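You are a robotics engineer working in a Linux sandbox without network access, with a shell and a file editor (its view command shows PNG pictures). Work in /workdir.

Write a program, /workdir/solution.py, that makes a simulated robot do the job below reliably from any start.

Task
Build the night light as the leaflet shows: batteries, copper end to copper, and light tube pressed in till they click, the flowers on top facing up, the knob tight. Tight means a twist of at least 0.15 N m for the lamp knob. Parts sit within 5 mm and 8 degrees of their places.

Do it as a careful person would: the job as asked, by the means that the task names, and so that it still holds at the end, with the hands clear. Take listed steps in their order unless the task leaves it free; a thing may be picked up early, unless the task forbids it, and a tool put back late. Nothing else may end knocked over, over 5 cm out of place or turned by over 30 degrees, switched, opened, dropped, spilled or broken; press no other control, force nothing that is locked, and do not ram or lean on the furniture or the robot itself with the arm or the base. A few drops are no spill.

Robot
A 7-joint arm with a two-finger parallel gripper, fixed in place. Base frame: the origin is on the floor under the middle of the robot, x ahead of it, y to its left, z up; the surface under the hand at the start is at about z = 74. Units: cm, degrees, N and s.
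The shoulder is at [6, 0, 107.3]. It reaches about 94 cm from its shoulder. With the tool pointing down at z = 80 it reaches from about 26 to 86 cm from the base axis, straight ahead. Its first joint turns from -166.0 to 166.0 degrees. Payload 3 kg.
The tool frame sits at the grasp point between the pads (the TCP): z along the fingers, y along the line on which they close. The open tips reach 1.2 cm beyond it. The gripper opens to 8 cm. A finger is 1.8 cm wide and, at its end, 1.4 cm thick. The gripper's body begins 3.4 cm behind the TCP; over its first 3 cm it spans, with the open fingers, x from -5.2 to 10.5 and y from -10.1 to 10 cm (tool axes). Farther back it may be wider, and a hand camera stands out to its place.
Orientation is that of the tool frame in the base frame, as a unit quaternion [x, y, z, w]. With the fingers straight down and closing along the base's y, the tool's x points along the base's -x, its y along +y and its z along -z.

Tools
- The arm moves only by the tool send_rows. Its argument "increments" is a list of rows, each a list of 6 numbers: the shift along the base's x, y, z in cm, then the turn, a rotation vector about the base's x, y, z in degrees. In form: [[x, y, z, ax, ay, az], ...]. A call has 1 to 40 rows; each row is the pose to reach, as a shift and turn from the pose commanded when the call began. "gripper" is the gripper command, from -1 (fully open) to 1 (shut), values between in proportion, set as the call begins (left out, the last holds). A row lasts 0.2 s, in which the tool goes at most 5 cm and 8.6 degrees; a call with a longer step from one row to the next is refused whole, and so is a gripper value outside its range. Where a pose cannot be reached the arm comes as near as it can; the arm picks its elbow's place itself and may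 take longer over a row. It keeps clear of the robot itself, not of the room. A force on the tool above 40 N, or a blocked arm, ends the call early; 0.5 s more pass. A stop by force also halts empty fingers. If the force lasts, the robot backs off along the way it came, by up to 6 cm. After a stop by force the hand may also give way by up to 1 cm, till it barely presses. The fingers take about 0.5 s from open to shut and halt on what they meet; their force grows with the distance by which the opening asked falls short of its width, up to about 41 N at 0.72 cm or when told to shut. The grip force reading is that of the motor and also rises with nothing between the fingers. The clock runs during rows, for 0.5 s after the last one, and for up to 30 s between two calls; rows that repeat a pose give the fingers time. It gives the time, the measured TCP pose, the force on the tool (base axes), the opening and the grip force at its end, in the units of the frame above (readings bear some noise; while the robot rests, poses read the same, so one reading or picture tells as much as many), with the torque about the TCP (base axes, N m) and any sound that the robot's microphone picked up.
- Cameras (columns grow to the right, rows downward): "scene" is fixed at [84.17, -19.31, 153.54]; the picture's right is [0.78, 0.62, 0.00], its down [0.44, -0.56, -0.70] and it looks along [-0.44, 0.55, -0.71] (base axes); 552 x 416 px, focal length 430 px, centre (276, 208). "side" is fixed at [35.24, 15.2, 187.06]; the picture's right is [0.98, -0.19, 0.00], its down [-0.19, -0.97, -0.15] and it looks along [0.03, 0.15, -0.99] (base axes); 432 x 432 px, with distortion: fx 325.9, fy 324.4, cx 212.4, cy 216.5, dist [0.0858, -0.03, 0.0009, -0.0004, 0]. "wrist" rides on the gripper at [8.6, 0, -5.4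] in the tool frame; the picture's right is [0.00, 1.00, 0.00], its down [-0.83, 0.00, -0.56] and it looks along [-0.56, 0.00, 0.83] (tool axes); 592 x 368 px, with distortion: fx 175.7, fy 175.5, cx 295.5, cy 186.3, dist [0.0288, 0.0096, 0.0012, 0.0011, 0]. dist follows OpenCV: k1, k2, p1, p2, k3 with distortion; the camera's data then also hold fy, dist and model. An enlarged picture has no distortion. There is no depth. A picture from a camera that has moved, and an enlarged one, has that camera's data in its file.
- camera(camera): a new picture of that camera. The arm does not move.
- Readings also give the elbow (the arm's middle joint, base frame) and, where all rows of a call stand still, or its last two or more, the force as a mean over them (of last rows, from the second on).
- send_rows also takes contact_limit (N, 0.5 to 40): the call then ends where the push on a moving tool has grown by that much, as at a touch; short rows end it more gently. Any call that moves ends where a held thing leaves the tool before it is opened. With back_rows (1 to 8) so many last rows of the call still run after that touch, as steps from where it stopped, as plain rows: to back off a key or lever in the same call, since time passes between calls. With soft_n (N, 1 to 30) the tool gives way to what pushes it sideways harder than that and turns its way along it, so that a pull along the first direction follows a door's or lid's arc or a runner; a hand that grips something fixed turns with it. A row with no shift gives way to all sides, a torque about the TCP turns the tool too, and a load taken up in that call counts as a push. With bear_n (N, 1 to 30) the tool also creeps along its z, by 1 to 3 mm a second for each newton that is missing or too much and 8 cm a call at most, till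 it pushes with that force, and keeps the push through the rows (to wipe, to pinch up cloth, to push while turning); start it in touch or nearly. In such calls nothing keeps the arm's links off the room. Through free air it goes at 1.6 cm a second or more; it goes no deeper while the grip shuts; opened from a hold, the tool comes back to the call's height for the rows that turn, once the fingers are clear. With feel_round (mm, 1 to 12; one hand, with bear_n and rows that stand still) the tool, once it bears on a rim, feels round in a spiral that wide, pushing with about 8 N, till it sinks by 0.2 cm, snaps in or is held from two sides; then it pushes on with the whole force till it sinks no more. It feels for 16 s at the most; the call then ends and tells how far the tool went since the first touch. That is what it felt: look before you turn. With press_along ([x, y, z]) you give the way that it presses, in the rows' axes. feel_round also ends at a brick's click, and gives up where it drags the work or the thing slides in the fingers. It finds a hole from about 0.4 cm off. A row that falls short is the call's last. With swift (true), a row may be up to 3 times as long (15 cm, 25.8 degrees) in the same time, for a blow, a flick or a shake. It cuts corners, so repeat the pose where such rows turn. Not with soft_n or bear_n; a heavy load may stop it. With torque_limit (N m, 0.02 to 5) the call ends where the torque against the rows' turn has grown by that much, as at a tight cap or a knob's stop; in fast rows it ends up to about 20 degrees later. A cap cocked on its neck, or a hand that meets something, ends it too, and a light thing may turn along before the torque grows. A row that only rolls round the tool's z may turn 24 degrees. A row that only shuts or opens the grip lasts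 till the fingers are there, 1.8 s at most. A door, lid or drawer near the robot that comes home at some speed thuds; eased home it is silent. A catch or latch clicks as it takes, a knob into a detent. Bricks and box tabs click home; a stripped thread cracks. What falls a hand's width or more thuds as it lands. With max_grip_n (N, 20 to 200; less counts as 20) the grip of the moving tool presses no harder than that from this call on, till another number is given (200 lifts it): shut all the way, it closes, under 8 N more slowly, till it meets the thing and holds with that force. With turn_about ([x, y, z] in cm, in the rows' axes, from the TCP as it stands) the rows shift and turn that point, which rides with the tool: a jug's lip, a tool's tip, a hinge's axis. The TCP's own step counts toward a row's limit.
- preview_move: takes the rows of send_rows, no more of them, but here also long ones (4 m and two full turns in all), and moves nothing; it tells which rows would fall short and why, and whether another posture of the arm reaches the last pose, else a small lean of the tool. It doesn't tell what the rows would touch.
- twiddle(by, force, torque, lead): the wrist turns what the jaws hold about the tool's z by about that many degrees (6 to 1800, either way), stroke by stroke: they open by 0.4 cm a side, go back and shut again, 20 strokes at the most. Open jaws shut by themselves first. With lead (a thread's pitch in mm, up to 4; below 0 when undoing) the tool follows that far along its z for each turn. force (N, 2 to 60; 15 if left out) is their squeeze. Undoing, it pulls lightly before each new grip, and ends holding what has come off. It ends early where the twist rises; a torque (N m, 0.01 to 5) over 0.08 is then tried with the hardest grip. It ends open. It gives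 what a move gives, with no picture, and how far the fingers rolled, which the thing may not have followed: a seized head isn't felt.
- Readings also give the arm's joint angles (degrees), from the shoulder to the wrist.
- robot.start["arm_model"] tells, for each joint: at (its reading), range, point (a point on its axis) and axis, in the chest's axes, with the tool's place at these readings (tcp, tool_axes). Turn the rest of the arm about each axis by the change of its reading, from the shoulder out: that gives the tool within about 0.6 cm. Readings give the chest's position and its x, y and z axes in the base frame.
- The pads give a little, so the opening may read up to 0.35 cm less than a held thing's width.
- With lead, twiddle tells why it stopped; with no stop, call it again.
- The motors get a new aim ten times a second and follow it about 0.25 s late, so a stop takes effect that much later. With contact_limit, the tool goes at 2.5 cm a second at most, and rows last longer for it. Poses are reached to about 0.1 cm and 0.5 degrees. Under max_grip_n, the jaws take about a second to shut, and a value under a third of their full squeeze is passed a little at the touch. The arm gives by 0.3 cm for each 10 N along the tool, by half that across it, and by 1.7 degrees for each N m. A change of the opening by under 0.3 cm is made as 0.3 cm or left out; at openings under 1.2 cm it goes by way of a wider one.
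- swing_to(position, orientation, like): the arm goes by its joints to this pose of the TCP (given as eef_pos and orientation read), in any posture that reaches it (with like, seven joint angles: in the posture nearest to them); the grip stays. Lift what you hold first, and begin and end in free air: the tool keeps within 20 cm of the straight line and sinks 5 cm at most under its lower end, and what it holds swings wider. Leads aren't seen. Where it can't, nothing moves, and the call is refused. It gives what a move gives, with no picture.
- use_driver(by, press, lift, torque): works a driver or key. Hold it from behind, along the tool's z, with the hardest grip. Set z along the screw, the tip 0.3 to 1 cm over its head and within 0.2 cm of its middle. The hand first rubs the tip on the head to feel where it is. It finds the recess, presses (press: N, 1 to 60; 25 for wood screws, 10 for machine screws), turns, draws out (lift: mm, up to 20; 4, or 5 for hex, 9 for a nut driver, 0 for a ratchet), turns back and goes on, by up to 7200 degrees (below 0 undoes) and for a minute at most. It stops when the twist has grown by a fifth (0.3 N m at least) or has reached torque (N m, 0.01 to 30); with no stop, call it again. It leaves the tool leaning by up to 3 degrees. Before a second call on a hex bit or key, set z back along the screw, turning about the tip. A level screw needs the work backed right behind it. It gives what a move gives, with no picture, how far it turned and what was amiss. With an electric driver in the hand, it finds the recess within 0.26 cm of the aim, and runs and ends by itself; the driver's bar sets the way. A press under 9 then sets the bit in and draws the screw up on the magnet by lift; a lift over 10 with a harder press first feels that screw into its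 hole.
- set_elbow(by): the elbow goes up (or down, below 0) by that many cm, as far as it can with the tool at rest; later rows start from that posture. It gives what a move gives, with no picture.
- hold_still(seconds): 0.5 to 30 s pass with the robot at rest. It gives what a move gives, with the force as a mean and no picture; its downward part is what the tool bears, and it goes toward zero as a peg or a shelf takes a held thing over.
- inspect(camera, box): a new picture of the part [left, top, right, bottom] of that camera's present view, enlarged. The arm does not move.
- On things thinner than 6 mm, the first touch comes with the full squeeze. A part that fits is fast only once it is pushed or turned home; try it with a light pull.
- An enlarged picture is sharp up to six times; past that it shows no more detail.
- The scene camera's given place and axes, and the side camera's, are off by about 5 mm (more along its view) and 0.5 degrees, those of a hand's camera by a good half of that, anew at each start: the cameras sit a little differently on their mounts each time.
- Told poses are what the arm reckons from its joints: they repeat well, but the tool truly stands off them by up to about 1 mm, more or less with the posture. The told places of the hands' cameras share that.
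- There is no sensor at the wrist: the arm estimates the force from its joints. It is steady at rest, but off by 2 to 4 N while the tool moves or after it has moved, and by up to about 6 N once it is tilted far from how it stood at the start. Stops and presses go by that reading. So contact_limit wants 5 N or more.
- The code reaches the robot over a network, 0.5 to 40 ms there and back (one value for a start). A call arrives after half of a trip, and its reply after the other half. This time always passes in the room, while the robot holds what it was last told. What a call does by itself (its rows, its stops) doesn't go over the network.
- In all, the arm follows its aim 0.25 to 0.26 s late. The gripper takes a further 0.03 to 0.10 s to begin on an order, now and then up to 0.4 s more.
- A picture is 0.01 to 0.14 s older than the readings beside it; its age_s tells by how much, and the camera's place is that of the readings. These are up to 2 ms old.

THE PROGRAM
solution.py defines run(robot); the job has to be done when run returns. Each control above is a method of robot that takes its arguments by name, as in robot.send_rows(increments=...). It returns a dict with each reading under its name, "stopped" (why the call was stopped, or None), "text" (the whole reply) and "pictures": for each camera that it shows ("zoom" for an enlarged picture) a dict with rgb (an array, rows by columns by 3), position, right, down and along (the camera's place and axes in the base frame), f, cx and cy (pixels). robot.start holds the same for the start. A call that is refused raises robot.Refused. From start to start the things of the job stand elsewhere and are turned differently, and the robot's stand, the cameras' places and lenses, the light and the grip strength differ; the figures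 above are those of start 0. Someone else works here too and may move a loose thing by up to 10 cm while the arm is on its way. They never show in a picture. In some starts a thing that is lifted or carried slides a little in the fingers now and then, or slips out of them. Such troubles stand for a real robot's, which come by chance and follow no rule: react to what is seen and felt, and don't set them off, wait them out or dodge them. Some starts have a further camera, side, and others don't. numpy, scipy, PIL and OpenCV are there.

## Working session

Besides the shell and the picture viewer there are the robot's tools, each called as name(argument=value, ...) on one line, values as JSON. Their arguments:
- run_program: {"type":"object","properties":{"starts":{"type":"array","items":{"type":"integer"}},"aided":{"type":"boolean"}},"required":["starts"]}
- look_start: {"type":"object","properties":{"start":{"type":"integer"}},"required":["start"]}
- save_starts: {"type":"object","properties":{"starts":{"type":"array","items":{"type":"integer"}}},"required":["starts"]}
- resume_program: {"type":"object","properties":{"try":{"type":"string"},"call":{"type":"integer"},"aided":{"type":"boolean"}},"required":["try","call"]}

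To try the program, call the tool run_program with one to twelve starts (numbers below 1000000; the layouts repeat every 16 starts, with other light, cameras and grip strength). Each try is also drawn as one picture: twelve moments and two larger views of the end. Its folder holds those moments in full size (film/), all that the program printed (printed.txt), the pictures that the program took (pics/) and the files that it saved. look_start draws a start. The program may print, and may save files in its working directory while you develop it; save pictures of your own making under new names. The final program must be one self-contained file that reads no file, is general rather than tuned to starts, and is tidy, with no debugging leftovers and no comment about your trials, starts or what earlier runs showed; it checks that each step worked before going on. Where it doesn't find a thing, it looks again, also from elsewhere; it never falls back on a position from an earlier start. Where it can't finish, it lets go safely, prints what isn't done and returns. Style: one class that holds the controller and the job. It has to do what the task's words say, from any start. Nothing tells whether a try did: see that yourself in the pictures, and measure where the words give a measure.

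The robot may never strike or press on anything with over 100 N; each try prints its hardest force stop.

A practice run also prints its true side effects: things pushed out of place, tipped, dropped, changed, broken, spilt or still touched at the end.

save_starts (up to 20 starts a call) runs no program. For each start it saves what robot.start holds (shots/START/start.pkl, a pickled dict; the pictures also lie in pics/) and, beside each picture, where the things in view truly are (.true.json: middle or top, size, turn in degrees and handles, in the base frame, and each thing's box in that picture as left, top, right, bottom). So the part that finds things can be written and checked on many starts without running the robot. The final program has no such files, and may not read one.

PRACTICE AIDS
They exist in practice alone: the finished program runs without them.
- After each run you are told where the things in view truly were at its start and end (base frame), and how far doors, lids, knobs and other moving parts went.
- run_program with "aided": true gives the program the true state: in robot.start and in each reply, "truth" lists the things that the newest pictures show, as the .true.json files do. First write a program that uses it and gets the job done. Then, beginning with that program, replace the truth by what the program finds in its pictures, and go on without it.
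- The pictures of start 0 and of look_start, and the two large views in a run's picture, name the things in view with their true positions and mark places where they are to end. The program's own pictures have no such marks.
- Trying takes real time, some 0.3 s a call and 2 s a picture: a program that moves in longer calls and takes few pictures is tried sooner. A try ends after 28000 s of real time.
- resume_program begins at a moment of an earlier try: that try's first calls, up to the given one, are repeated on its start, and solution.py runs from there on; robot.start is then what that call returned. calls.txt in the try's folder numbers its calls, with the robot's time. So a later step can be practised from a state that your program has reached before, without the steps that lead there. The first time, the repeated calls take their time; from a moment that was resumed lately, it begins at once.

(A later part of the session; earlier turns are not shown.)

```bash
cd /workdir; wc -l src/*.py; ls runs | tail -20
```

```text
  106 src/a_head.py
  147 src/b_parts.py
  223 src/c_vision.py
  137 src/d_find.py
   64 src/e_arm.py
  151 src/f_plan.py
  828 src/g_job.py
 1656 total
025_start10
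025_start11
025_start13
025_start3
025_start9
026_start10
027_start10
028_start4
029_start32
029_start33
029_start35
029_start37
029_start38
029_start40
029_start41
029_start42
029_start44
029_start45
029_start46
029_start47
```

```bash
cd /workdir; cat src/g_job.py
```

```text
# ---------------------------------------------------------------- the job

class NightLight:
    """The controller and the job. A step that goes wrong raises RuntimeError and is begun again."""

    def __init__(self, robot):
        self.robot, self.reading, self.arm = robot, robot.start, arm_of(robot.start)
        self.fix, self.gain, self.bias, self.lens = np.eye(4), np.ones(3), np.zeros(3), None
        self.lamp = self.leaflet = self.slots = None
        self.loose, self.last_seen = {}, {}     # parts that wait: their poses, and where they last were
        self.built = []                         # poses of the parts in the lamp, in the foot's frame
        self.homes, self.holders = {}, {}       # poses of parts in their stands and slots, and points on those
        self.held = self.in_hand = None         # the step whose part is held, and its pose in the tool frame
        self.taken_at = self.taken_from = None  # the tool's pose when it took that part, and the part's
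        self.put_at = self.seat = None          # the same where it is put in the lamp
        self.clicked, self.misses = False, []   # whether that part has clicked home; grasps that did not work

    # ------------------------------------------------------------ moving

    @property
    def tool(self):
        return pose(Rotation.from_quat(self.reading["orientation"]).as_matrix(), self.reading["eef_pos"] + self.bias)

    @property
    def joints(self):
        return np.array(self.reading["joint angles"])

    def call(self, control, **arguments):
        """Works a control and notes a click or a lost part. Returns why the call was stopped, if it was."""
        self.reading = getattr(self.robot, control)(**arguments)
        stopped = self.reading["stopped"] or ""
        self.clicked |= any(sound in str(self.reading.get("heard", "")) for sound in ("snap", "click"))
        if self.held and ("left the tool" in stopped or self.reading["width"] < 0.6 * span(self.held.kind, self.in_hand) - 0.1):
            self.last_seen[self.held.name], self.held = self.tool @ self.in_hand, None
            raise RuntimeError("it slipped out of the fingers")
        return stopped

    def move(self, goal, stride=4.0, touch=None):
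        """Goes straight to goal. With touch (N) it stops at a contact, and tells whether it met none."""
        shift = goal[:3, 3] - self.tool[:3, 3]
        spin = np.degrees(cv2.Rodrigues(goal[:3, :3] @ self.tool[:3, :3].T)[0][:, 0])
        count = min(40, int(max(norm(shift) / stride, norm(spin) / 7)) + 1)
        rows = np.outer(np.arange(1, count + 1) / count, np.r_[shift, spin]).tolist()
        stopped = self.call("send_rows", increments=rows, **({"contact_limit": touch} if touch else {}))
        if stopped and not touch:
            raise RuntimeError(f"the arm was stopped ({stopped})")
        return not stopped

    def settle(self, goal):
        """Goes to goal and takes out what the arm falls short."""
        for _ in range(2):
            self.move(goal, 2.0)
            distance, degrees = apart(self.tool, goal)
            if distance < 0.1 and degrees < 0.6:
                return
        if distance > 0.25 or degrees > 1.5:
            raise RuntimeError("the hand does not get where it should")

    def push(self, rest):
        """How much harder the tool presses down than when the force read rest."""
        return self.reading["force"][2] - rest

    def ease_off(self, rest):
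        self.call("send_rows", increments=[[0, 0, max(0, self.push(rest)) / STIFFNESS, 0, 0, 0]])

    def open(self, width):
        self.held = None
        self.call("send_rows", increments=[[0] * 6], gripper=float(np.clip(1 - width / 4, -1, 1)))

    def shut(self, force):
        self.call("send_rows", increments=[[0] * 6], gripper=1.0, max_grip_n=force)

    def swing(self, joints, splits=3):
        """Goes to a posture by the joints, in legs that stay near a straight line. Tells whether there was a way."""
        path = np.array([arm_at(self.arm, q)[0][:3, 3] for q in np.linspace(self.joints, joints, 9)])
        bent = (np.linalg.norm(path - np.linspace(path[0], path[-1], 9), axis=1).max() > 12
                or path[:, 2].min() < path[[0, -1], 2].min() - 3)
        if not (bent and splits):
            goal = arm_at(self.arm, joints)[0]
            with suppress(self.robot.Refused):
                stopped = self.call("swing_to", position=goal[:3, 3].tolist(), like=joints.tolist(),
                                    orientation=Rotation.from_matrix(goal[:3, :3]).as_quat().tolist())
                if stopped:
                    raise RuntimeError(f"the arm was stopped ({stopped})")
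                return True
        return splits > 0 and self.swing((self.joints + joints) / 2, splits - 1) and self.swing(joints, splits - 1)

    def obstacles(self, but=None):
        """Points on all that is known to stand on the table."""
        clouds = [np.zeros((0, 3)), *self.holders.values()]
        clouds += [carry(T, STEP[name].kind.shape.skin) for name, T in self.loose.items() if name != but]
        if self.lamp is not None:
            clouds.append(carry(self.lamp, FOOT.skin))
            clouds += [carry(self.lamp @ T, part.kind.shape.skin) for part, T in zip(STEPS, self.built)]
        if self.seat is not None and not self.held:
            clouds.append(carry(self.seat, STEPS[len(self.built)].kind.shape.skin))
        if self.leaflet is not None:
            clouds.append(carry(self.leaflet, lattice(np.linspace(-22.5, 22.5, 36), np.linspace(0, 33.5, 27), (0.7,))))
        return np.vstack(clouds)

    def room(self, points, joints):
        """The least room round the arm, the hand and what it holds, in this posture."""
        tool, boxes = arm_at(self.arm, joints)[0], hand_boxes(self.reading["width"])
        gaps = [box_gap(points, tool, boxes), arm_gap(points, self.arm, joints), lowest(tool, boxes) - MAT - 2]
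        if self.held:
            T, shape = tool @ self.in_hand, self.held.kind.shape
            gaps += [part_gap(points, T, shape), carry(T, shape.skin)[:, 2].min() - MAT - 2]
        return min(gaps)

    def is_clear(self, points, start, end, widening):
        """Whether the way by the joints has 3 cm of room, or near its ends about as much as they have."""
        length = apart(arm_at(self.arm, start)[0], arm_at(self.arm, end)[0])[0] + np.abs(end - start).max() / 4
        first, last = self.room(points, start), self.room(points, end)
        for s in np.linspace(0, 1, int(length / 2.5) + 3)[1:-1]:
            needed = min(3, 0.7 * first + widening * length * s, 0.7 * last + widening * length * (1 - s))
            if self.room(points, start + s * (end - start)) < needed - 0.05:
                return False
        return True

    def reach(self, goal):
        """Goes to goal by the joints, rising first and coming down last as far as is needed. Tells whether it could."""
        joints, points = joints_for(self.arm, goal), self.obstacles()
        if joints is None:
            return False
        ends = []
        for q in (self.joints, joints):
            T = arm_at(self.arm, q)[0]
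            inward = unit((self.arm.points[0] - T[:3, 3]) * (1, 1, 0))
            lifts = [(up + back, joints_for(self.arm, shifted(T, up * Z + back * inward), q))
                     for up, back in ((6, 0), (12, 0), (6, 5), (12, 8), (18, 4), (18, 16), (24, 24)) if T[2, 3] + up < 122]
            ends.append([(0, q)] + [(cost + 5, via) for cost, via in lifts
                                    if via is not None and self.is_clear(points, q, via, 0)])
        for (rise, first), (sink, last) in sorted(product(*ends), key=lambda pair: pair[0][0] + pair[1][0]):
            if self.is_clear(points, first, last, 0.25):
                return all(self.swing(q) for q in [first] * (rise > 0) + [last] + [joints] * (sink > 0))
        return False

    def travel(self, goal):
        if not self.reach(goal):
            raise RuntimeError("there is no clear way for the arm")

    def go(self, goal):
        """Goes to goal in a straight line if it is near, else by the joints."""
        distance, degrees = apart(self.tool, goal)
        if distance < 7 and degrees < 22:
            self.move(goal, 2.0)
        else:
            self.travel(goal)

    # ------------------------------------------------------------ looking

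    def look(self, place=None, half=None):
        """A view from the hand's camera, whole or enlarged to half (cm) round a place."""
        if place is None:
            picture = self.robot.camera(camera="wrist")["pictures"]["wrist"]
            self.lens = make_view(picture, self.fix, self.gain)
        else:
            self.lens.pose = self.tool @ MOUNT @ self.fix
            reach = self.lens.size / 2 * np.clip(2 * half * pixels_per_cm(self.lens, place) / self.lens.size[1], 1 / 6, 0.9)
            middle = np.clip(project(self.lens, place), reach, self.lens.size - reach)
            picture = self.robot.inspect(camera="wrist", box=[*(middle - reach), *(middle + reach)])["pictures"]["zoom"]
        view = make_view(picture, self.fix, self.gain)
        tool = view.told @ inv(MOUNT)
        self.bias = tool[:3, 3] - self.reading["eef_pos"]
        view.screens.append((tool, hand_boxes(self.reading["width"])[:10]))
        if self.leaflet is not None:
            view.screens.append((self.leaflet, [LEAFLET + [(-1.5, 1, 0), (1.5, 2, 0)]]))
        return view

    def station(self, bearing, radius=50, yaw=0, lean=0):
        """A pose high over the table from which the hand's camera overlooks that bearing; the tool leans outward."""
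        R = turn(Z, bearing) @ turn(Y, -lean) @ pointing_down(yaw)
        return pose(R, self.arm.points[0] * (1, 1, 0) + turn(Z, bearing) @ (radius, 0, 108))

    def bearing(self, T):
        return heading(T[:3, 3] - self.arm.points[0])

    def visit(self, goals):
        """Goes to each of the goals that the arm can get to, and yields there."""
        return (goal for goal in goals if self.reach(goal))

    def tour(self, bearing, offsets=(-28, 28, 0, -42, 42)):
        return self.visit(self.station(bearing + offset) for offset in offsets)

    def viewpoints(self, place, distance):
        """Poses from which the hand's camera has a free view of the place, from different sides."""
        points, bearing = self.obstacles(), heading(place - self.arm.points[0])
        for yaw in (0, 45, -45, 90, -90, 135, -135):
            R = pointing_down(bearing + yaw)
            for far in (distance, distance + 8, distance + 16):
                goal = pose(R, place - R @ carry(MOUNT, far * Z))
                joints = joints_for(self.arm, goal)
                if joints is not None and self.room(points, joints) > 3 and not hidden(points, goal, place + Z):
                    yield goal
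                    break

    def calibrate(self, bearing):
        """Measures the colour cast of the hand's camera, and its true place against the open pads."""
        self.open(8)
        for _ in self.tour(bearing, (0, -15, 15, -30)):
            self.fix, self.gain = np.eye(4), colour_gain(self.robot.camera(camera="wrist")["pictures"]["wrist"])
            self.look()
            self.fix, sure = camera_fix(self.look(carry(self.tool, 0.2 * Z), 4.1))
            if sure > 0.7:
                return
        raise RuntimeError("the hand's camera does not show the pads clearly")

    def candidates(self, view, kind, middle, half):
        """Spots in the view that may be a part of this kind, leaving out what shows of the known parts."""
        known = [(T, STEP[name].kind.shape) for name, T in self.loose.items()]
        if self.lamp is not None:
            known += [(self.lamp, FOOT), *((self.lamp @ T, part.kind.shape) for part, T in zip(STEPS, self.built))]
        eye, levels = view.pose[:3, 3], {}
        for _, level in kind.ways:
            levels.setdefault(round(level / 4), level)
        return [spot for level in levels.values()
                for spot in spots(view, np.r_[middle[:2], level], half, kind.colours, kind.radius)
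                if all(part_gap(spot + np.outer(np.arange(0, 20, 0.1), unit(eye - spot)), T, shape) > 0.08 for T, shape in known)]

    def spot(self, wide, kind, half=45):
        """The pose of a part of this kind that shows within half (cm) of the wide view's middle, or None."""
        found = [(None, SURE + 0.1)]
        for rough in self.candidates(wide, kind, at_height(wide, wide.centre - (0, 20), MAT), half):
            view = self.look(rough, 2.5 + 0.6 * max(2 * kind.shape.radius, 1.6 * (kind.shape.high - kind.shape.low)))
            found += [recognise(view, kind, spot) for spot in spots(view, rough, 3 * kind.radius + 3, kind.colours, kind.radius)
                      if norm(spot - rough) < 1 + kind.radius]
            if max(sure for _, sure in found) > PLAIN:
                break
        return max(found, key=lambda f: f[1])[0]

    def remember(self, name, T):
        """Notes a part's pose; one that stands nearly upright is upright."""
        kind = STEP[name].kind
        if kind.two_faced and kind.shape is not DISC and T[2, 2] < 0:
            T = T @ pose(turn(X, 180))
        if angle(T[:3, 2], Z) < kind.tilt / 2:
            T = pose(turn_onto(T[:3, 2], Z) @ T[:3, :3], T[:3, 3])
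        self.loose[name] = self.last_seen[name] = T
        if name in ("tube", "washer"):
            self.holders.setdefault(name, circle(1.6 if name == "tube" else 0.6, 0, 12) + (*T[:2, 3], 76.2 if name == "tube" else 75.0))
        if name in self.holders and angle(T[:3, 2], self.homes.get(name, T)[:3, 2]) < 4 and apart(T, self.homes.get(name, T))[0] < 1.5:
            self.homes[name] = T

    def spot_parts(self, names, half=45):
        wide = self.look()
        for name in names:
            T = self.spot(wide, STEP[name].kind, half)
            if T is not None:
                self.remember(name, T)

    def find_lamp(self, bearing):
        kind, before = lamp_kind(len(self.built)), self.lamp
        for _ in self.tour(bearing, (0, -15, 15, -35, 35)):
            self.lamp = None
            T = self.spot(self.look(), kind)
            self.lamp = before if T is None else T
            if T is not None:
                return
        raise RuntimeError("the lamp's foot is not to be seen")

    def find_discs(self):
        """Looks for the rack from the present station and measures it from in front. Tells whether it did."""
        rack, cover = find_rack(self.look(), self.lamp[:3, 3] - self.arm.points[0])
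        if cover < 0.35:
            return False
        for _ in self.visit(self.viewpoints(rack[:3, 3], 38)):
            view = self.look(rack[:3, 3] - 2 * rack[:3, 2], 19)
            rough = find_rack(view, -rack[:3, 2])[0]
            starts = [nudged(T, [x, 0, z, 0, 0, 0]) for T in (rack, rough) if T is not None for x in (-1, 1) for z in (-1, 0, 1)]
            spread = [1.5, 0.1, 1.5, 0.1, 6, 0.01]
            T = best_fit([view], rack_edges, starts, spread, 1.0)[0]
< truncated lines 274-516 >
...------ taking and putting

    def free_ring(self, ring):
        """With the end of the held tube in its hole, draws a ring that the discs hem in to where it can be taken."""
        plan, before = None, None
        for _ in range(6):
            T, points = self.loose.get(ring.name), self.obstacles(ring.name)
            if T is None or T[2, 2] < 0.85 or self.is_free(ring, T):
                return
            seats = [seat for seat in spun(pose(None, carry(T, RING.high * Z) - (TUBE.low + 1.05) * Z))
                     if not hidden(points, shifted(seat @ inv(self.in_hand), 6 * Z), T[:3, 3], 2.5)]
            plan = seats and self.plan_placing(self.held, self.in_hand, berth(seats, 1.05, enough=0.6), plan and plan.tool)
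            way = self.way_out(ring, plan.tool) if plan else None
            if way is None:
                return
            if before is None or apart(T, before)[0] > 1:
                self.go(overlooking(plan.berth, plan.tool))
                before = None if self.measure_held() is None else T
            else:
                if self.lower(plan, 0.15):
                    self.move(shifted(self.tool, way), 0.3, touch=8)
                    self.remember(ring.name, shifted(T, (self.tool - plan.tool)[:3, 3] * (1, 1, 0)))
                before = None
                self.rise()
            self.remeasure(ring.name, True)

    def make_room(self, part):
        """Moves the discs that still wait to the rack's empty front slots, if they stand near the part."""
        waiting, place = [name for name in DISCS if name in self.loose], self.loose.pop(part.name)
        moves = [(name, slot) for name, slot in zip(waiting, self.slots) if apart(self.homes[name], slot)[0] > 3]
        if part.kind.shape is DISC or not any(apart(self.loose[name], place)[0] < 22 for name, _ in moves):
            raise RuntimeError("there is no way to take it")
        self.loose[part.name] = place
        for name, slot in moves:
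            self.fetch(STEP[name])
            self.homes[name] = slot
            self.set_down()

    def close_in(self, part):
        """Brings the open hand before the part, which has to lie still in two views. Returns the grasp."""
        name, near = part.name, None
        for _ in range(8):
            if name not in self.loose:
                self.search(name)
            rough = self.plan_grasp(part, self.loose[name], near)
            if rough is None:
                self.make_room(part)
                continue
            self.open(rough.opening)
            if part.kind.shape is DISC:
                self.go(shifted(backed(rough.tool, 6), 9 * self.loose[name][:3, 2]))
            else:
                self.go(backed(rough.tool, 9))
            near = rough.tool
            grasp = self.remeasure(name, True) and self.plan_grasp(part, self.loose[name], near)
            if not grasp or np.any(np.greater(apart(grasp.tool, near), (2.5, 20))):
                continue
            if grasp.opening != rough.opening:
                self.open(grasp.opening)
            before, hover = self.loose[name], backed(grasp.tool, max(3.5, part.kind.depth + 1.5))
            self.move(backed(grasp.tool, 6 if part.kind.shape is DISC else 8.5))
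            if grasp.room < 1 and not self.move(hover, 0.5, touch=6):
                self.misses.append(grasp.tool)
            else:
                self.settle(hover)
                if self.remeasure(name, False) and apart(self.loose[name], before)[0] < 0.5:
                    return shifted(grasp.tool, carry(self.loose[name], part.kind.grip * Z) - carry(before, part.kind.grip * Z))
            self.move(backed(grasp.tool, 9))
        raise RuntimeError("the hand does not get to where it can take it")

    def fetch(self, part):
        """Takes the part and lifts it clear."""
        self.seat, self.clicked = None, False
        grasp = self.close_in(part)
        self.misses.append(grasp)
        self.move(backed(grasp, max(2.2, part.kind.depth + 0.5)))
        self.move(grasp, 0.4, touch=6)
        if apart(self.tool, grasp)[0] > min(part.kind.depth, 1) + 0.25:
            raise RuntimeError("something is in the way of the fingers")
        in_hand = squared(part.kind, inv(self.tool) @ self.loose[part.name])
        self.shut(25 if part.sort == "washer" else 200)
        if not -0.45 < self.reading["width"] - span(part.kind, in_hand) < 0.55:
            raise RuntimeError("the fingers did not close on it as they should")
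        self.misses.pop()
        self.held, self.in_hand, self.taken_at, self.taken_from = part, in_hand, self.tool, self.loose.pop(part.name)
        self.move(shifted(self.tool, 3 * Z), 0.7)
        self.move(shifted(self.tool, 3 * Z))

    def bring(self, part):
        """Carries the part over its place and measures it and the lamp from there. Returns the plan to put it."""
        plan, settled, doubts, failures = None, False, 0, 0
        for count in range(7):
            plan = self.plan_placing(part, self.in_hand, berth_in_lamp(part, self.lamp, self.built), plan and plan.tool)
            if plan is None:
                raise RuntimeError("it cannot be placed as it is held")
            if settled:
                return plan
            self.go(shifted(overlooking(plan.berth, plan.tool), (count % 3 - 1) * Z))
            slid, before = self.measure_held(), self.lamp
            doubts += slid is None
            if doubts > 1:
                raise RuntimeError("it does not show clearly in the fingers")
            if self.measure_lamp():
                settled = slid is not None and slid < 0.35 and apart(self.lamp, before)[0] < 1.5
            elif (failures := failures + 1) > 1:
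                if part.sort == "cover":    # it fills the camera's view
                    self.set_down()
                self.find_lamp(self.bearing(self.lamp))
                if not self.held:
                    break
        raise RuntimeError("it did not come to rest over the lamp")

    def sway_down(self, depth, sway):
        """Goes down by depth in small circles, so that a rim slips over another. Tells whether nothing held it up."""
        rest = self.reading["force"][2]
        for drop in np.diff(np.linspace(0, depth, int(depth / 0.35) + 2)):
            circling = np.vstack([circle(sway, 0, 6), (0, 0, 0)]) - np.outer(np.arange(1, 8) / 7, drop * Z)
            if self.call("send_rows", increments=np.pad(circling, ((0, 0), (0, 3))).tolist()) or self.push(rest) > 7:
                self.ease_off(rest)
                return False
        return True

    def lower(self, plan, sway):
        """Lowers the held part into its berth, swaying it past each rim that it meets. Tells whether it got in."""
        def height():
            return (self.tool - plan.tool)[2, 3]

        if norm((self.tool - plan.tool)[:2, 3]) > 1.5:
            self.move(shifted(plan.tool, height() * Z))
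        self.move(shifted(plan.tool, (plan.berth.entry + 1.2) * Z), 2.0)
        mouth, low_enough = plan.berth.mouth, plan.release + 0.25
        for _ in range(3):
            self.settle(shifted(plan.tool, (max(mouth, plan.release) + 0.3) * Z))
            if not self.sway_down(height() - max(plan.release, mouth - 0.9), sway):
                break
            if height() > low_enough - 0.1:
                self.move(shifted(plan.tool, plan.release * Z), 0.3, touch=6)
            mouth = height()
            if mouth < low_enough:
                break
        return height() < max(low_enough, plan.berth.enough)

    def put(self, planner):
        """Puts the held part where planner() plans it, swaying more after each miss."""
        for sway in (0.15, 0.22, 0.32):
            if self.lower(planner(), sway):
                return
            self.rise()
        raise RuntimeError("it does not go into its place")

    def rise(self):
        """Goes straight up till the fingers and what they hold are clear of all that stands near."""
        points, tool = self.obstacles(), self.tool
        top = points[np.linalg.norm((points - tool[:3, 3])[:, :2], axis=1) < 9, 2].max(initial=MAT + 2)
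        low = carry(tool @ self.in_hand, self.held.kind.shape.skin)[:, 2].min() if self.held else np.inf
        rise = min(top + 4.5 - min(low, tool[2, 3]), 20)
        if rise > 0.5:
            self.move(shifted(tool, rise * Z), 2.0)

    def let_go(self):
        """Opens the fingers a little and draws them clear."""
        self.open(max(1.25, self.reading["width"] + 1.1))
        if self.tool[2, 2] > -0.6:
            self.move(backed(self.tool, 4.2), 0.7)
        self.rise()

    def set_down(self):
        """Puts the held part aside, to be taken anew."""
        part, self.seat = self.held, None
        self.rise()
        plan = self.plan_aside(part)
        self.travel(shifted(plan.tool, (plan.berth.entry + 5) * Z))
        self.put(lambda: plan)
        self.remember(part.name, plan.seat)
        self.let_go()

    # ------------------------------------------------------------ the steps

    def press(self, floor, most):
        """Presses down till a click is heard, with most (N) at most and no lower than floor, and eases off again."""
        rest = self.reading["force"][2]
        for _ in range(12):
            if self.clicked or self.push(rest) > most or self.tool[2, 3] < floor:
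                break
            if self.call("send_rows", increments=[[0, 0, -k / 8, 0, 0, 0] for k in (1, 2)]):
                break
        self.ease_off(rest)

    def press_battery(self, part):
        """Presses the battery that lies in the clip's mouth home with the shut fingertips."""
        self.let_go()
        T = self.seated(part, part.rest)
        if T is None:
            raise RuntimeError("it does not lie in its clip")
        tips = backed(pose(self.put_at[:3, :3], [*T[:2, 3], self.seat[2, 3]]), 1.9)
        self.go(shifted(tips, 5 * Z))
        self.shut(200)
        self.settle(shifted(tips, Z))
        self.press(tips[2, 3] - 0.25, 22)
        self.rise()

    def hold_from_above(self, part, T):
        """Takes the upright part at T squarely from above, unless it is held that way."""
        grasp = pose(pointing_down(self.bearing(T)), carry(T, (part.kind.grip + 1.2 - part.kind.depth) * Z))
        if not self.held or angle(self.tool[:3, 2], -Z) > 4 or norm((self.tool - grasp)[:2, 3]) > 0.35:
            self.let_go()
            self.open(part.kind.width + 1.8)
            self.go(backed(grasp, 7))
            self.settle(backed(grasp, 4.5))
            if not self.move(grasp, 0.4, touch=6):
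                raise RuntimeError("something is in the way of the fingers")
            self.shut(200)

    def screw_knob(self):
        """Turns the knob down its thread and tightens it."""
        self.held = None
        for _ in range(4):
            if "torque" in self.call("twiddle", by=900, force=15, torque=KNOB_TORQUE, lead=1.5):
                return
        raise RuntimeError("it does not get tight")

    def fasten(self, part, T):
        """Presses or screws home the part that rests at T, if it is one that needs it."""
        if part.sort == "knob":
            self.hold_from_above(part, T)
            self.screw_knob()
        elif part.rest and not self.clicked:
            if part.sort == "battery":
                self.press_battery(part)
            else:
                self.hold_from_above(part, T)
                self.press(self.tool[2, 3] - 1.0, 28)
            if not self.clicked:
                self.loose[part.name], self.seat, self.held = T, None, None
                raise RuntimeError("it did not click")

    def seated(self, part, above=0.0):
        """The part's pose if it shows in its seat, or by at most that much above it. Looks from up to four sides."""
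        middle = (part.kind.shape.low + part.kind.shape.high) / 2 * Z
        for moved in chain([None], islice(self.visit(self.viewpoints(carry(self.seat, middle), 24)), 3)):
            if moved is not None and part.kind.shape.radius < 5:
                place = inv(self.lamp) @ self.seat
                self.measure_lamp()
                self.seat = self.lamp @ place
            view = self.look(carry(self.seat, middle), 7.0 if part.sort == "tube" else part.kind.shape.radius + 2.5)
            T, sure = measure([view], part.kind, [shifted(self.seat, rise * Z) for rise in {0, above}], 0.25)
            off = (T - self.seat)[:3, 3]
            if sure > SURE and norm(off - np.clip(off[2], 0, above) * Z) < 0.4:
                return T
        return None

    def do(self, part):
        """One step of the leaflet. A part that got to its place before a mishap is not fetched again."""
        def planner():
            plan = self.bring(part)
            self.put_at, self.seat = plan.tool, plan.seat
            return plan

        T = None if self.seat is None else self.seated(part, part.rest)
        if T is None:
            self.fetch(part)
            if part.sort == "tube":
                self.free_ring(STEPS[len(self.built) + 1])
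            self.put(planner)
            T = self.last_seen[part.name] = shifted(self.seat, part.rest * Z)
        self.fasten(part, T)
        self.let_go()
        if self.seated(part) is None:
            raise RuntimeError("it does not sit in its place")
        self.built.append(inv(self.lamp) @ self.seat)
        self.seat = None

    def recover(self):
        """Gets the hand free after a mishap."""
        if self.held:
            self.set_down()
        else:
            self.let_go()

    def attempt(self, name, work, *arguments, tries=7):
        """Tries a piece of work till it succeeds, and tells whether it did."""
        for count in range(tries):
            try:
                if count:
                    self.recover()
                work(*arguments)
                return True
            except (RuntimeError, self.robot.Refused) as trouble:
                print(f"{name}: {trouble}")
        return False

    def give_up(self):
        """Leaves the hand empty and clear; a part that finds no place is lowered where it was taken."""
        if not self.attempt("letting go", self.recover, tries=1) and self.held:
            self.reach(shifted(self.taken_at, 8 * Z))
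            self.move(shifted(self.tool, (TABLE - self.tool[2, 3]) * Z), 1.0, touch=6)
            self.let_go()

    def withdraw(self):
        """Leaves the hand empty and away from the lamp."""
        self.give_up()
        next(self.tour(self.bearing(self.tool), (0, -20, 20)), None)

    def build(self):
        if self.attempt("survey", self.survey, tries=3):
            all(self.attempt(part.name, self.do, part) for part in STEPS[len(self.built):])
        self.attempt("withdrawing", self.withdraw, tries=1)
        missing = [part.name for part in STEPS[len(self.built):]]
        print(f"Not done: {', '.join(missing)}." if missing else "The night light is built.")


def run(robot):
    NightLight(robot).build()
```

```bash
cd /workdir; sed -n 274,516p src/g_job.py
```

```text
            T, sure = best_fit([view], rack_edges, [T @ pose(None, k * DISC_SPACING * Z) for k in (-1, 0, 1)], spread, 0.6)
            if sure > PLAIN:
                self.slots = rack_discs(T)
                for name, disc in zip(DISCS, self.slots):
                    self.holders[name] = carry(disc, lattice(np.linspace(-5, 5, 15), (-4.4,), (-1, 0, 1)))
                    self.remember(name, disc)
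                return True
        return False

    def survey(self):
        """Finds the foot, the leaflet and the parts, beginning where the fixed camera looks at the table.

        Small parts that do not show yet are sought in their turn.
        """
        scene, base = make_view(self.robot.start["pictures"]["scene"], np.eye(4), 1), self.arm.points[0] * (1, 1, 0)
        bearing = heading(at_height(scene, scene.centre, TABLE) - base)
        self.calibrate(bearing)
        self.find_lamp(bearing)
        bearing, boards = self.bearing(self.lamp), []
        for _ in self.tour(bearing, (0, 12, -12)):
            boards.append(find_leaflet(self.look(), self.lamp[:3, 3] - base))
            self.leaflet = shifted(max(boards, key=lambda board: board[1])[0], base)
            if boards[-1][1] > 0.7:
                break
        if not (self.slots or any(self.find_discs() for _ in self.tour(bearing))):
            raise RuntimeError("the discs are not to be seen")
        for _ in self.tour(bearing):
            self.spot_parts([part.name for part in STEPS if part.name not in self.loose], 34)
            if len(self.loose) == len(STEPS):
                break
        for name in ("tube", "red ring"):
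            if name not in self.loose:
                self.search(name)

    def search(self, name):
        """Looks for a part in its holder, round where it last was, then from all the stations."""
        if name in self.homes:
            for _ in islice(self.visit(self.viewpoints(self.homes[name][:3, 3], 26)), 2):
                self.loose[name] = self.homes[name]
                if self.remeasure(name, True):
                    return
        if name in self.last_seen:
            place = np.r_[self.last_seen[name][:2, 3], MAT]
            for _ in islice(self.visit(self.viewpoints(place, 34)), 3):
                self.spot_parts([name], 24)
                if name in self.loose:
                    return
        stances = ((50, 0, 0), (78, 180, 25), (66, 0, 0), (56, 80, 0), (64, -90, 0))
        for _ in self.visit(self.station(self.bearing(self.lamp) + offset, *stance) for stance in stances for offset in (-35, 0, 30)):
            self.spot_parts([name])
            if name in self.loose:
                return
        raise RuntimeError("it is not to be seen")

    def remeasure(self, name, afresh):
        """Measures a loose part from where the hand is; afresh, it may also lie another way or a little aside."""
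        kind, T = STEP[name].kind, self.loose.pop(name)
        shape = kind.shape
        middle, size = carry(T, (shape.low + shape.high) / 2 * Z), max(shape.radius, (shape.high - shape.low) / 2)
        view = self.look(middle, size + (2.5 if afresh else 1.2))
        found = [measure([view], kind, [T], 0.6 if afresh else 0.25)]
        if afresh and shape is DISC:
            if found[0][1] < PLAIN:
                found.append(measure([view], kind, list(leaning(T)), 0.8))
        elif afresh:
            found += [recognise(view, kind, spot) for spot in self.candidates(view, kind, middle, 4 + 2 * size)[:2]]
        T, sure = max(found, key=lambda f: f[1])
        if sure > SURE:
            self.remember(name, T)
        return sure > SURE

    def measure_lamp(self):
        """Measures the lamp from where the hand is, and tells whether it stands about where it stood."""
        kind = lamp_kind(len(self.built))
        view = self.look(carry(self.lamp, (kind.anchor[2] + kind.shape.high) / 2 * Z), 7.0)
        if self.held and self.held.kind.shape is not DISC:
            view.screens.append((self.tool @ self.in_hand, [bounds(self.held.kind.shape)]))
        upright = pose(turn(Z, heading(self.lamp[:3, 0])), [*self.lamp[:2, 3], TABLE])
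        T, sure = best_fit([view], edges_of(kind.shape, segments=kind.segments), [upright],
                           [0.4, 0.4, 0.1, kind.tilt, kind.tilt, kind.spin], 0.5)
        if sure > SURE:
            self.lamp = T
        return sure > SURE

    def measure_held(self):
        """Measures how the part sits in the fingers. Returns how far that is from what was thought, or None."""
        before, tool, shape = self.in_hand, self.tool, self.held.kind.shape
        if shape is DISC:
            ends = [rim_tangent(before[:3, 3], side) for side in (-1, 1)]
            found = [rim_overshoot(self.look(carry(tool, end), 2.6), tool, end, out) for end, out in ends]
            T = None if None in found else shifted(before, np.linalg.lstsq([out for _, out in ends], found, rcond=1e-3)[0])
            if T is None or T[2, 3] > 5.55:     # farther out, the pads hide one end of the rim
                return None
            self.in_hand = T
        else:
            middle, size = carry(before, (shape.low + shape.high) / 2 * Z), max(shape.radius, (shape.high - shape.low) / 2)
            view = self.look(carry(tool, middle), size + 1.3)
            tool, edges, spread = view.told @ inv(MOUNT), edges_of(shape, before), [0.3, 0.1, 0.3, 1.5, 6, 2]
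            T, sure = best_fit([view], edges, [tool], spread, 0.3)
            if sure < 0.7:
                starts = [nudged(tool, [x, 0, z, 0, np.radians(a), 0])
                          for x, z, a in lattice((-0.8, 0, 0.8), (0, 0.6, 1.2), (-16, -5, 5, 16))]
                T, sure = max((T, sure), best_fit([view], edges, starts, spread, 0.5), key=lambda f: f[1])
            if sure < SURE:
                return None
            self.in_hand = inv(tool) @ T @ before
        return max(norm(carry(self.in_hand, h * Z) - carry(before, h * Z)) for h in (shape.low, shape.high))

    # ------------------------------------------------------------ planning

    def plan_placing(self, part, in_hand, berth, near=None):
        """How to put the part in a berth, or None: its seat, the tool's pose there, and how far above that to let go.

        Of the seats it takes an easy one for the arm, or one that keeps the tool near the pose near.
        """
        def fits(T):
            return (lowest(T, boxes[8:]) > MAT + 0.5 and box_gap(within(nearby, T[:3, 3], 9), T, boxes[:8]) > 0.1
                    and box_gap(nearby, T, boxes[8:]) > 0.6)

        points, boxes = self.obstacles(part.name), hand_boxes(span(part.kind, in_hand) + 1.1)
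        nearby, outward = within(points, berth.seats[0][:3, 3], 32), turn(Z, self.bearing(berth.seats[0]))
        options, best = [], None
        for seat, tool in zip(berth.seats, np.array(berth.seats) @ inv(in_hand)):
            if tool[2, 2] > berth.steepest or (berth.by_faces and abs(in_hand[1, 2]) < 0.7):
                continue
            if near is not None:
                cost = apart(tool, near)[1] / 10 + norm((tool - near)[:2, 3]) / 3
            elif part.sort == "battery":
                cost = angle(tool[:3, 2], -Z) / 5
            elif tool[2, 2] < -0.6:
                cost = angle(tool[:3, 2] - 0.3 * tool[:3, 0], outward @ (0.3, 0, -1)) / 15
            else:
                cost = angle(tool[:3, 2], outward @ turn(Z, 55)[:, 0]) / 25
            options.append((cost, seat, tool))
        for cost, seat, tool in sorted(options, key=lambda option: option[0]):
            if best and cost > best.cost:
                break
            over = overlooking(berth, tool)
            if not (all(fits(shifted(tool, rise * Z)) for rise in (berth.highest, berth.entry + 1))
                    and fits(over) and part_gap(nearby, over @ in_hand, part.kind.shape) > 1):
                continue
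            above, release = joints_for(self.arm, over), berth.highest
            while above is not None and release > berth.rest and fits(shifted(tool, (release - 0.15) * Z)):
                release = max(berth.rest, release - 0.15)
            joints = None if above is None else joints_for(self.arm, shifted(tool, release * Z), above)
            if joints is None or arm_gap(points, self.arm, joints) < 1.5:
                continue
            cost += max(strain(self.arm, joints), strain(self.arm, above)) + (release - berth.rest) / 10
            if best is None or cost < best.cost:
                best = SimpleNamespace(cost=cost, berth=berth, seat=seat, tool=tool, release=release)
        return best

    def plan_grasp(self, part, T, near=None):
        """The best way to take the part at T, or None: the tool's pose and its opening, with the most room round them.

        It prefers one in which the part can go straight to its place, and one that keeps the tool near the pose near.
        """
        def rated(awkward, tool, opening):
            boxes = hand_boxes(opening)
            short = max(0, ground + 0.12 - lowest(tool, boxes[:8]), MAT + 0.3 - lowest(tool, boxes[8:])) / -tool[2, 2]
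            while short < 0.6 and len(shoulder) and box_gap(shoulder, backed(tool, short), boxes) < 0.1:
                short += 0.1
            tool = backed(tool, short)
            in_hand, room = squared(kind, inv(tool) @ T), 5
            askew = np.sin(np.radians(angle(tool[:3, :3] @ in_hand[:3, 2], T[:3, 2])))
            shallow = (carry(inv(tool), middle)[2] - grip_depth(kind) + askew * span(kind, in_hand) / 2) / (kind.depth + 0.2)
            cost = awkward + 2.5 * max(0, shallow) + sum(4 for miss in self.misses if np.all(np.less(apart(tool, miss), (2, 25))))
            cost += angle(-tool[:3, 0], middle * (1, 1, 0)) / 400 if near is None else min(0.8, apart(tool, near)[1] / 25)
            if shallow > 1 or cost > best.cost or not in_reach(self.arm, tool):
                return best
            shut = hand_boxes(span(kind, in_hand))
            for stop, hand in chain(((backed(tool, by), boxes) for by in (0, 1.5, 4, 9)), ((shifted(tool, by * Z), shut) for by in (0, 4))):
                room = min(room, box_gap(nearby, stop, hand))
                crowding = 2 * max(0, 1.5 - room) + 8 * max(0, 0.3 - room)
                if room < -0.6 or cost + crowding > best.cost:
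                    return best
            cost += crowding + 3 * (kind.shape is not DISC and hidden(nearby, backed(tool, 4), middle))
            joints = joints_for(self.arm, tool) if cost < best.cost and box_gap(skin, tool, boxes[8:]) > 0.4 else None
            above = None if joints is None else joints_for(self.arm, backed(tool, 9), joints)
            if above is None or min(arm_gap(points, self.arm, q) for q in (above, joints)) < 1.2:
                return best
            hold = tuple(np.round(in_hand[:3, 2:].ravel(), 1))
            if hold not in fitting:
                fitting[hold] = self.plan_placing(part, in_hand, place) is not None
            cost += max(strain(self.arm, joints), strain(self.arm, above)) + 4.5 * (not fitting[hold])
            return SimpleNamespace(cost=cost, awkward=awkward, tool=tool, opening=opening, room=room) if cost < best.cost else best

        kind = part.kind
        points, skin, middle = self.obstacles(part.name), carry(T, kind.shape.skin), carry(T, kind.grip * Z)
        nearby, ground = within(points, middle, 30), TABLE if skin[:, 2].min() < MAT - 0.35 else MAT
        shoulder = skin[(np.hypot(*kind.shape.skin[:, :2].T) > kind.width / 2 + 0.2) & (part.sort == "cover")]
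        place, fitting, best = berth_in_lamp(part, self.lamp, self.built), {}, SimpleNamespace(cost=np.inf, room=-1)
        for way in grasps(kind, T):
            if way[0] > min(best.cost, 7):
                break
            best = rated(*way)
        if -1 < best.room < 1 and kind.shape is not DISC:
            rough = best
            for jitter in JITTERS:
                best = rated(rough.awkward, nudged(rough.tool, jitter), rough.opening)
        return best if best.room > 0.1 else None

    def is_free(self, part, T):
        grasp = self.plan_grasp(part, T)
        return grasp is not None and grasp.room > 0.3 and grasp.cost < 8

    def way_out(self, part, tool):
        """A straight way over the table, for the part and the tool, to where the part could be taken; or None."""
        def is_open(way):
            return (cdist(T[:3, 3] + np.linspace(way / 4, way, 8), points).min() > part.kind.shape.radius + 0.8
                    and all(box_gap(points, shifted(tool, k * way), boxes) > 0.3 for k in (0.3, 0.6, 1))
                    and joints_for(self.arm, shifted(tool, way)) is not None)

        T, points, boxes = self.loose[part.name], self.obstacles(part.name), hand_boxes(self.reading["width"])
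        ways = [way for way in np.vstack([circle(length, 0, 16) for length in (6, 9)]) if is_open(way)]
        ways.sort(key=lambda way: norm(T[:3, 3] + way - self.arm.points[0]) / 3 - min(7, cdist([T[:3, 3] + way], points).min()))
        return next((way for way in ways[:8] if self.is_free(part, shifted(T, way))), None)

    def free_places(self, radius):
        """Places where the table shows bare all round, the roomiest first."""
        bearing = self.bearing(self.lamp)
        self.travel(self.station(bearing, 44))
        places = np.array([self.arm.points[0] * (1, 1, 0) + turn(Z, bearing + offset) @ (reach, 0, TABLE)
                           for offset, reach in product(range(-40, 41, 5), range(44, 73, 4))])
        around = np.vstack([circle(r, 0, 24) for r in np.linspace(1, radius + 3, 5)])
        places = places[share(self.look(), places[:, None] + around, "wood") > 0.97]
        room = cdist(places[:, :2], self.obstacles()[:, :2]).min(axis=1) - radius
        return [places[i] for i in np.argsort(-room) if room[i] > 4]

    def plan_aside(self, part):
        """How to put the held part out of the hand: in its holder, on the bare table, or back where it lay."""
        kind, plans = part.kind, []
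        if part.name not in self.homes:
            places = self.free_places(max(kind.shape.radius, kind.shape.high))[:4]
            plans = (self.plan_placing(part, self.in_hand, berth_on_table(kind, place, tilt))
                     for tilt in (0, 90)[part.sort == "battery":] for place in places)
        home = berth_at_home(kind, self.homes.get(part.name, self.taken_from))
        plan = next(filter(None, plans), None) or self.plan_placing(part, self.in_hand, home, self.taken_at)
        if plan is None:
            raise RuntimeError("there is no place to set it down")
        return plan

    # ------------------------------------------------------------ taking and putting
```

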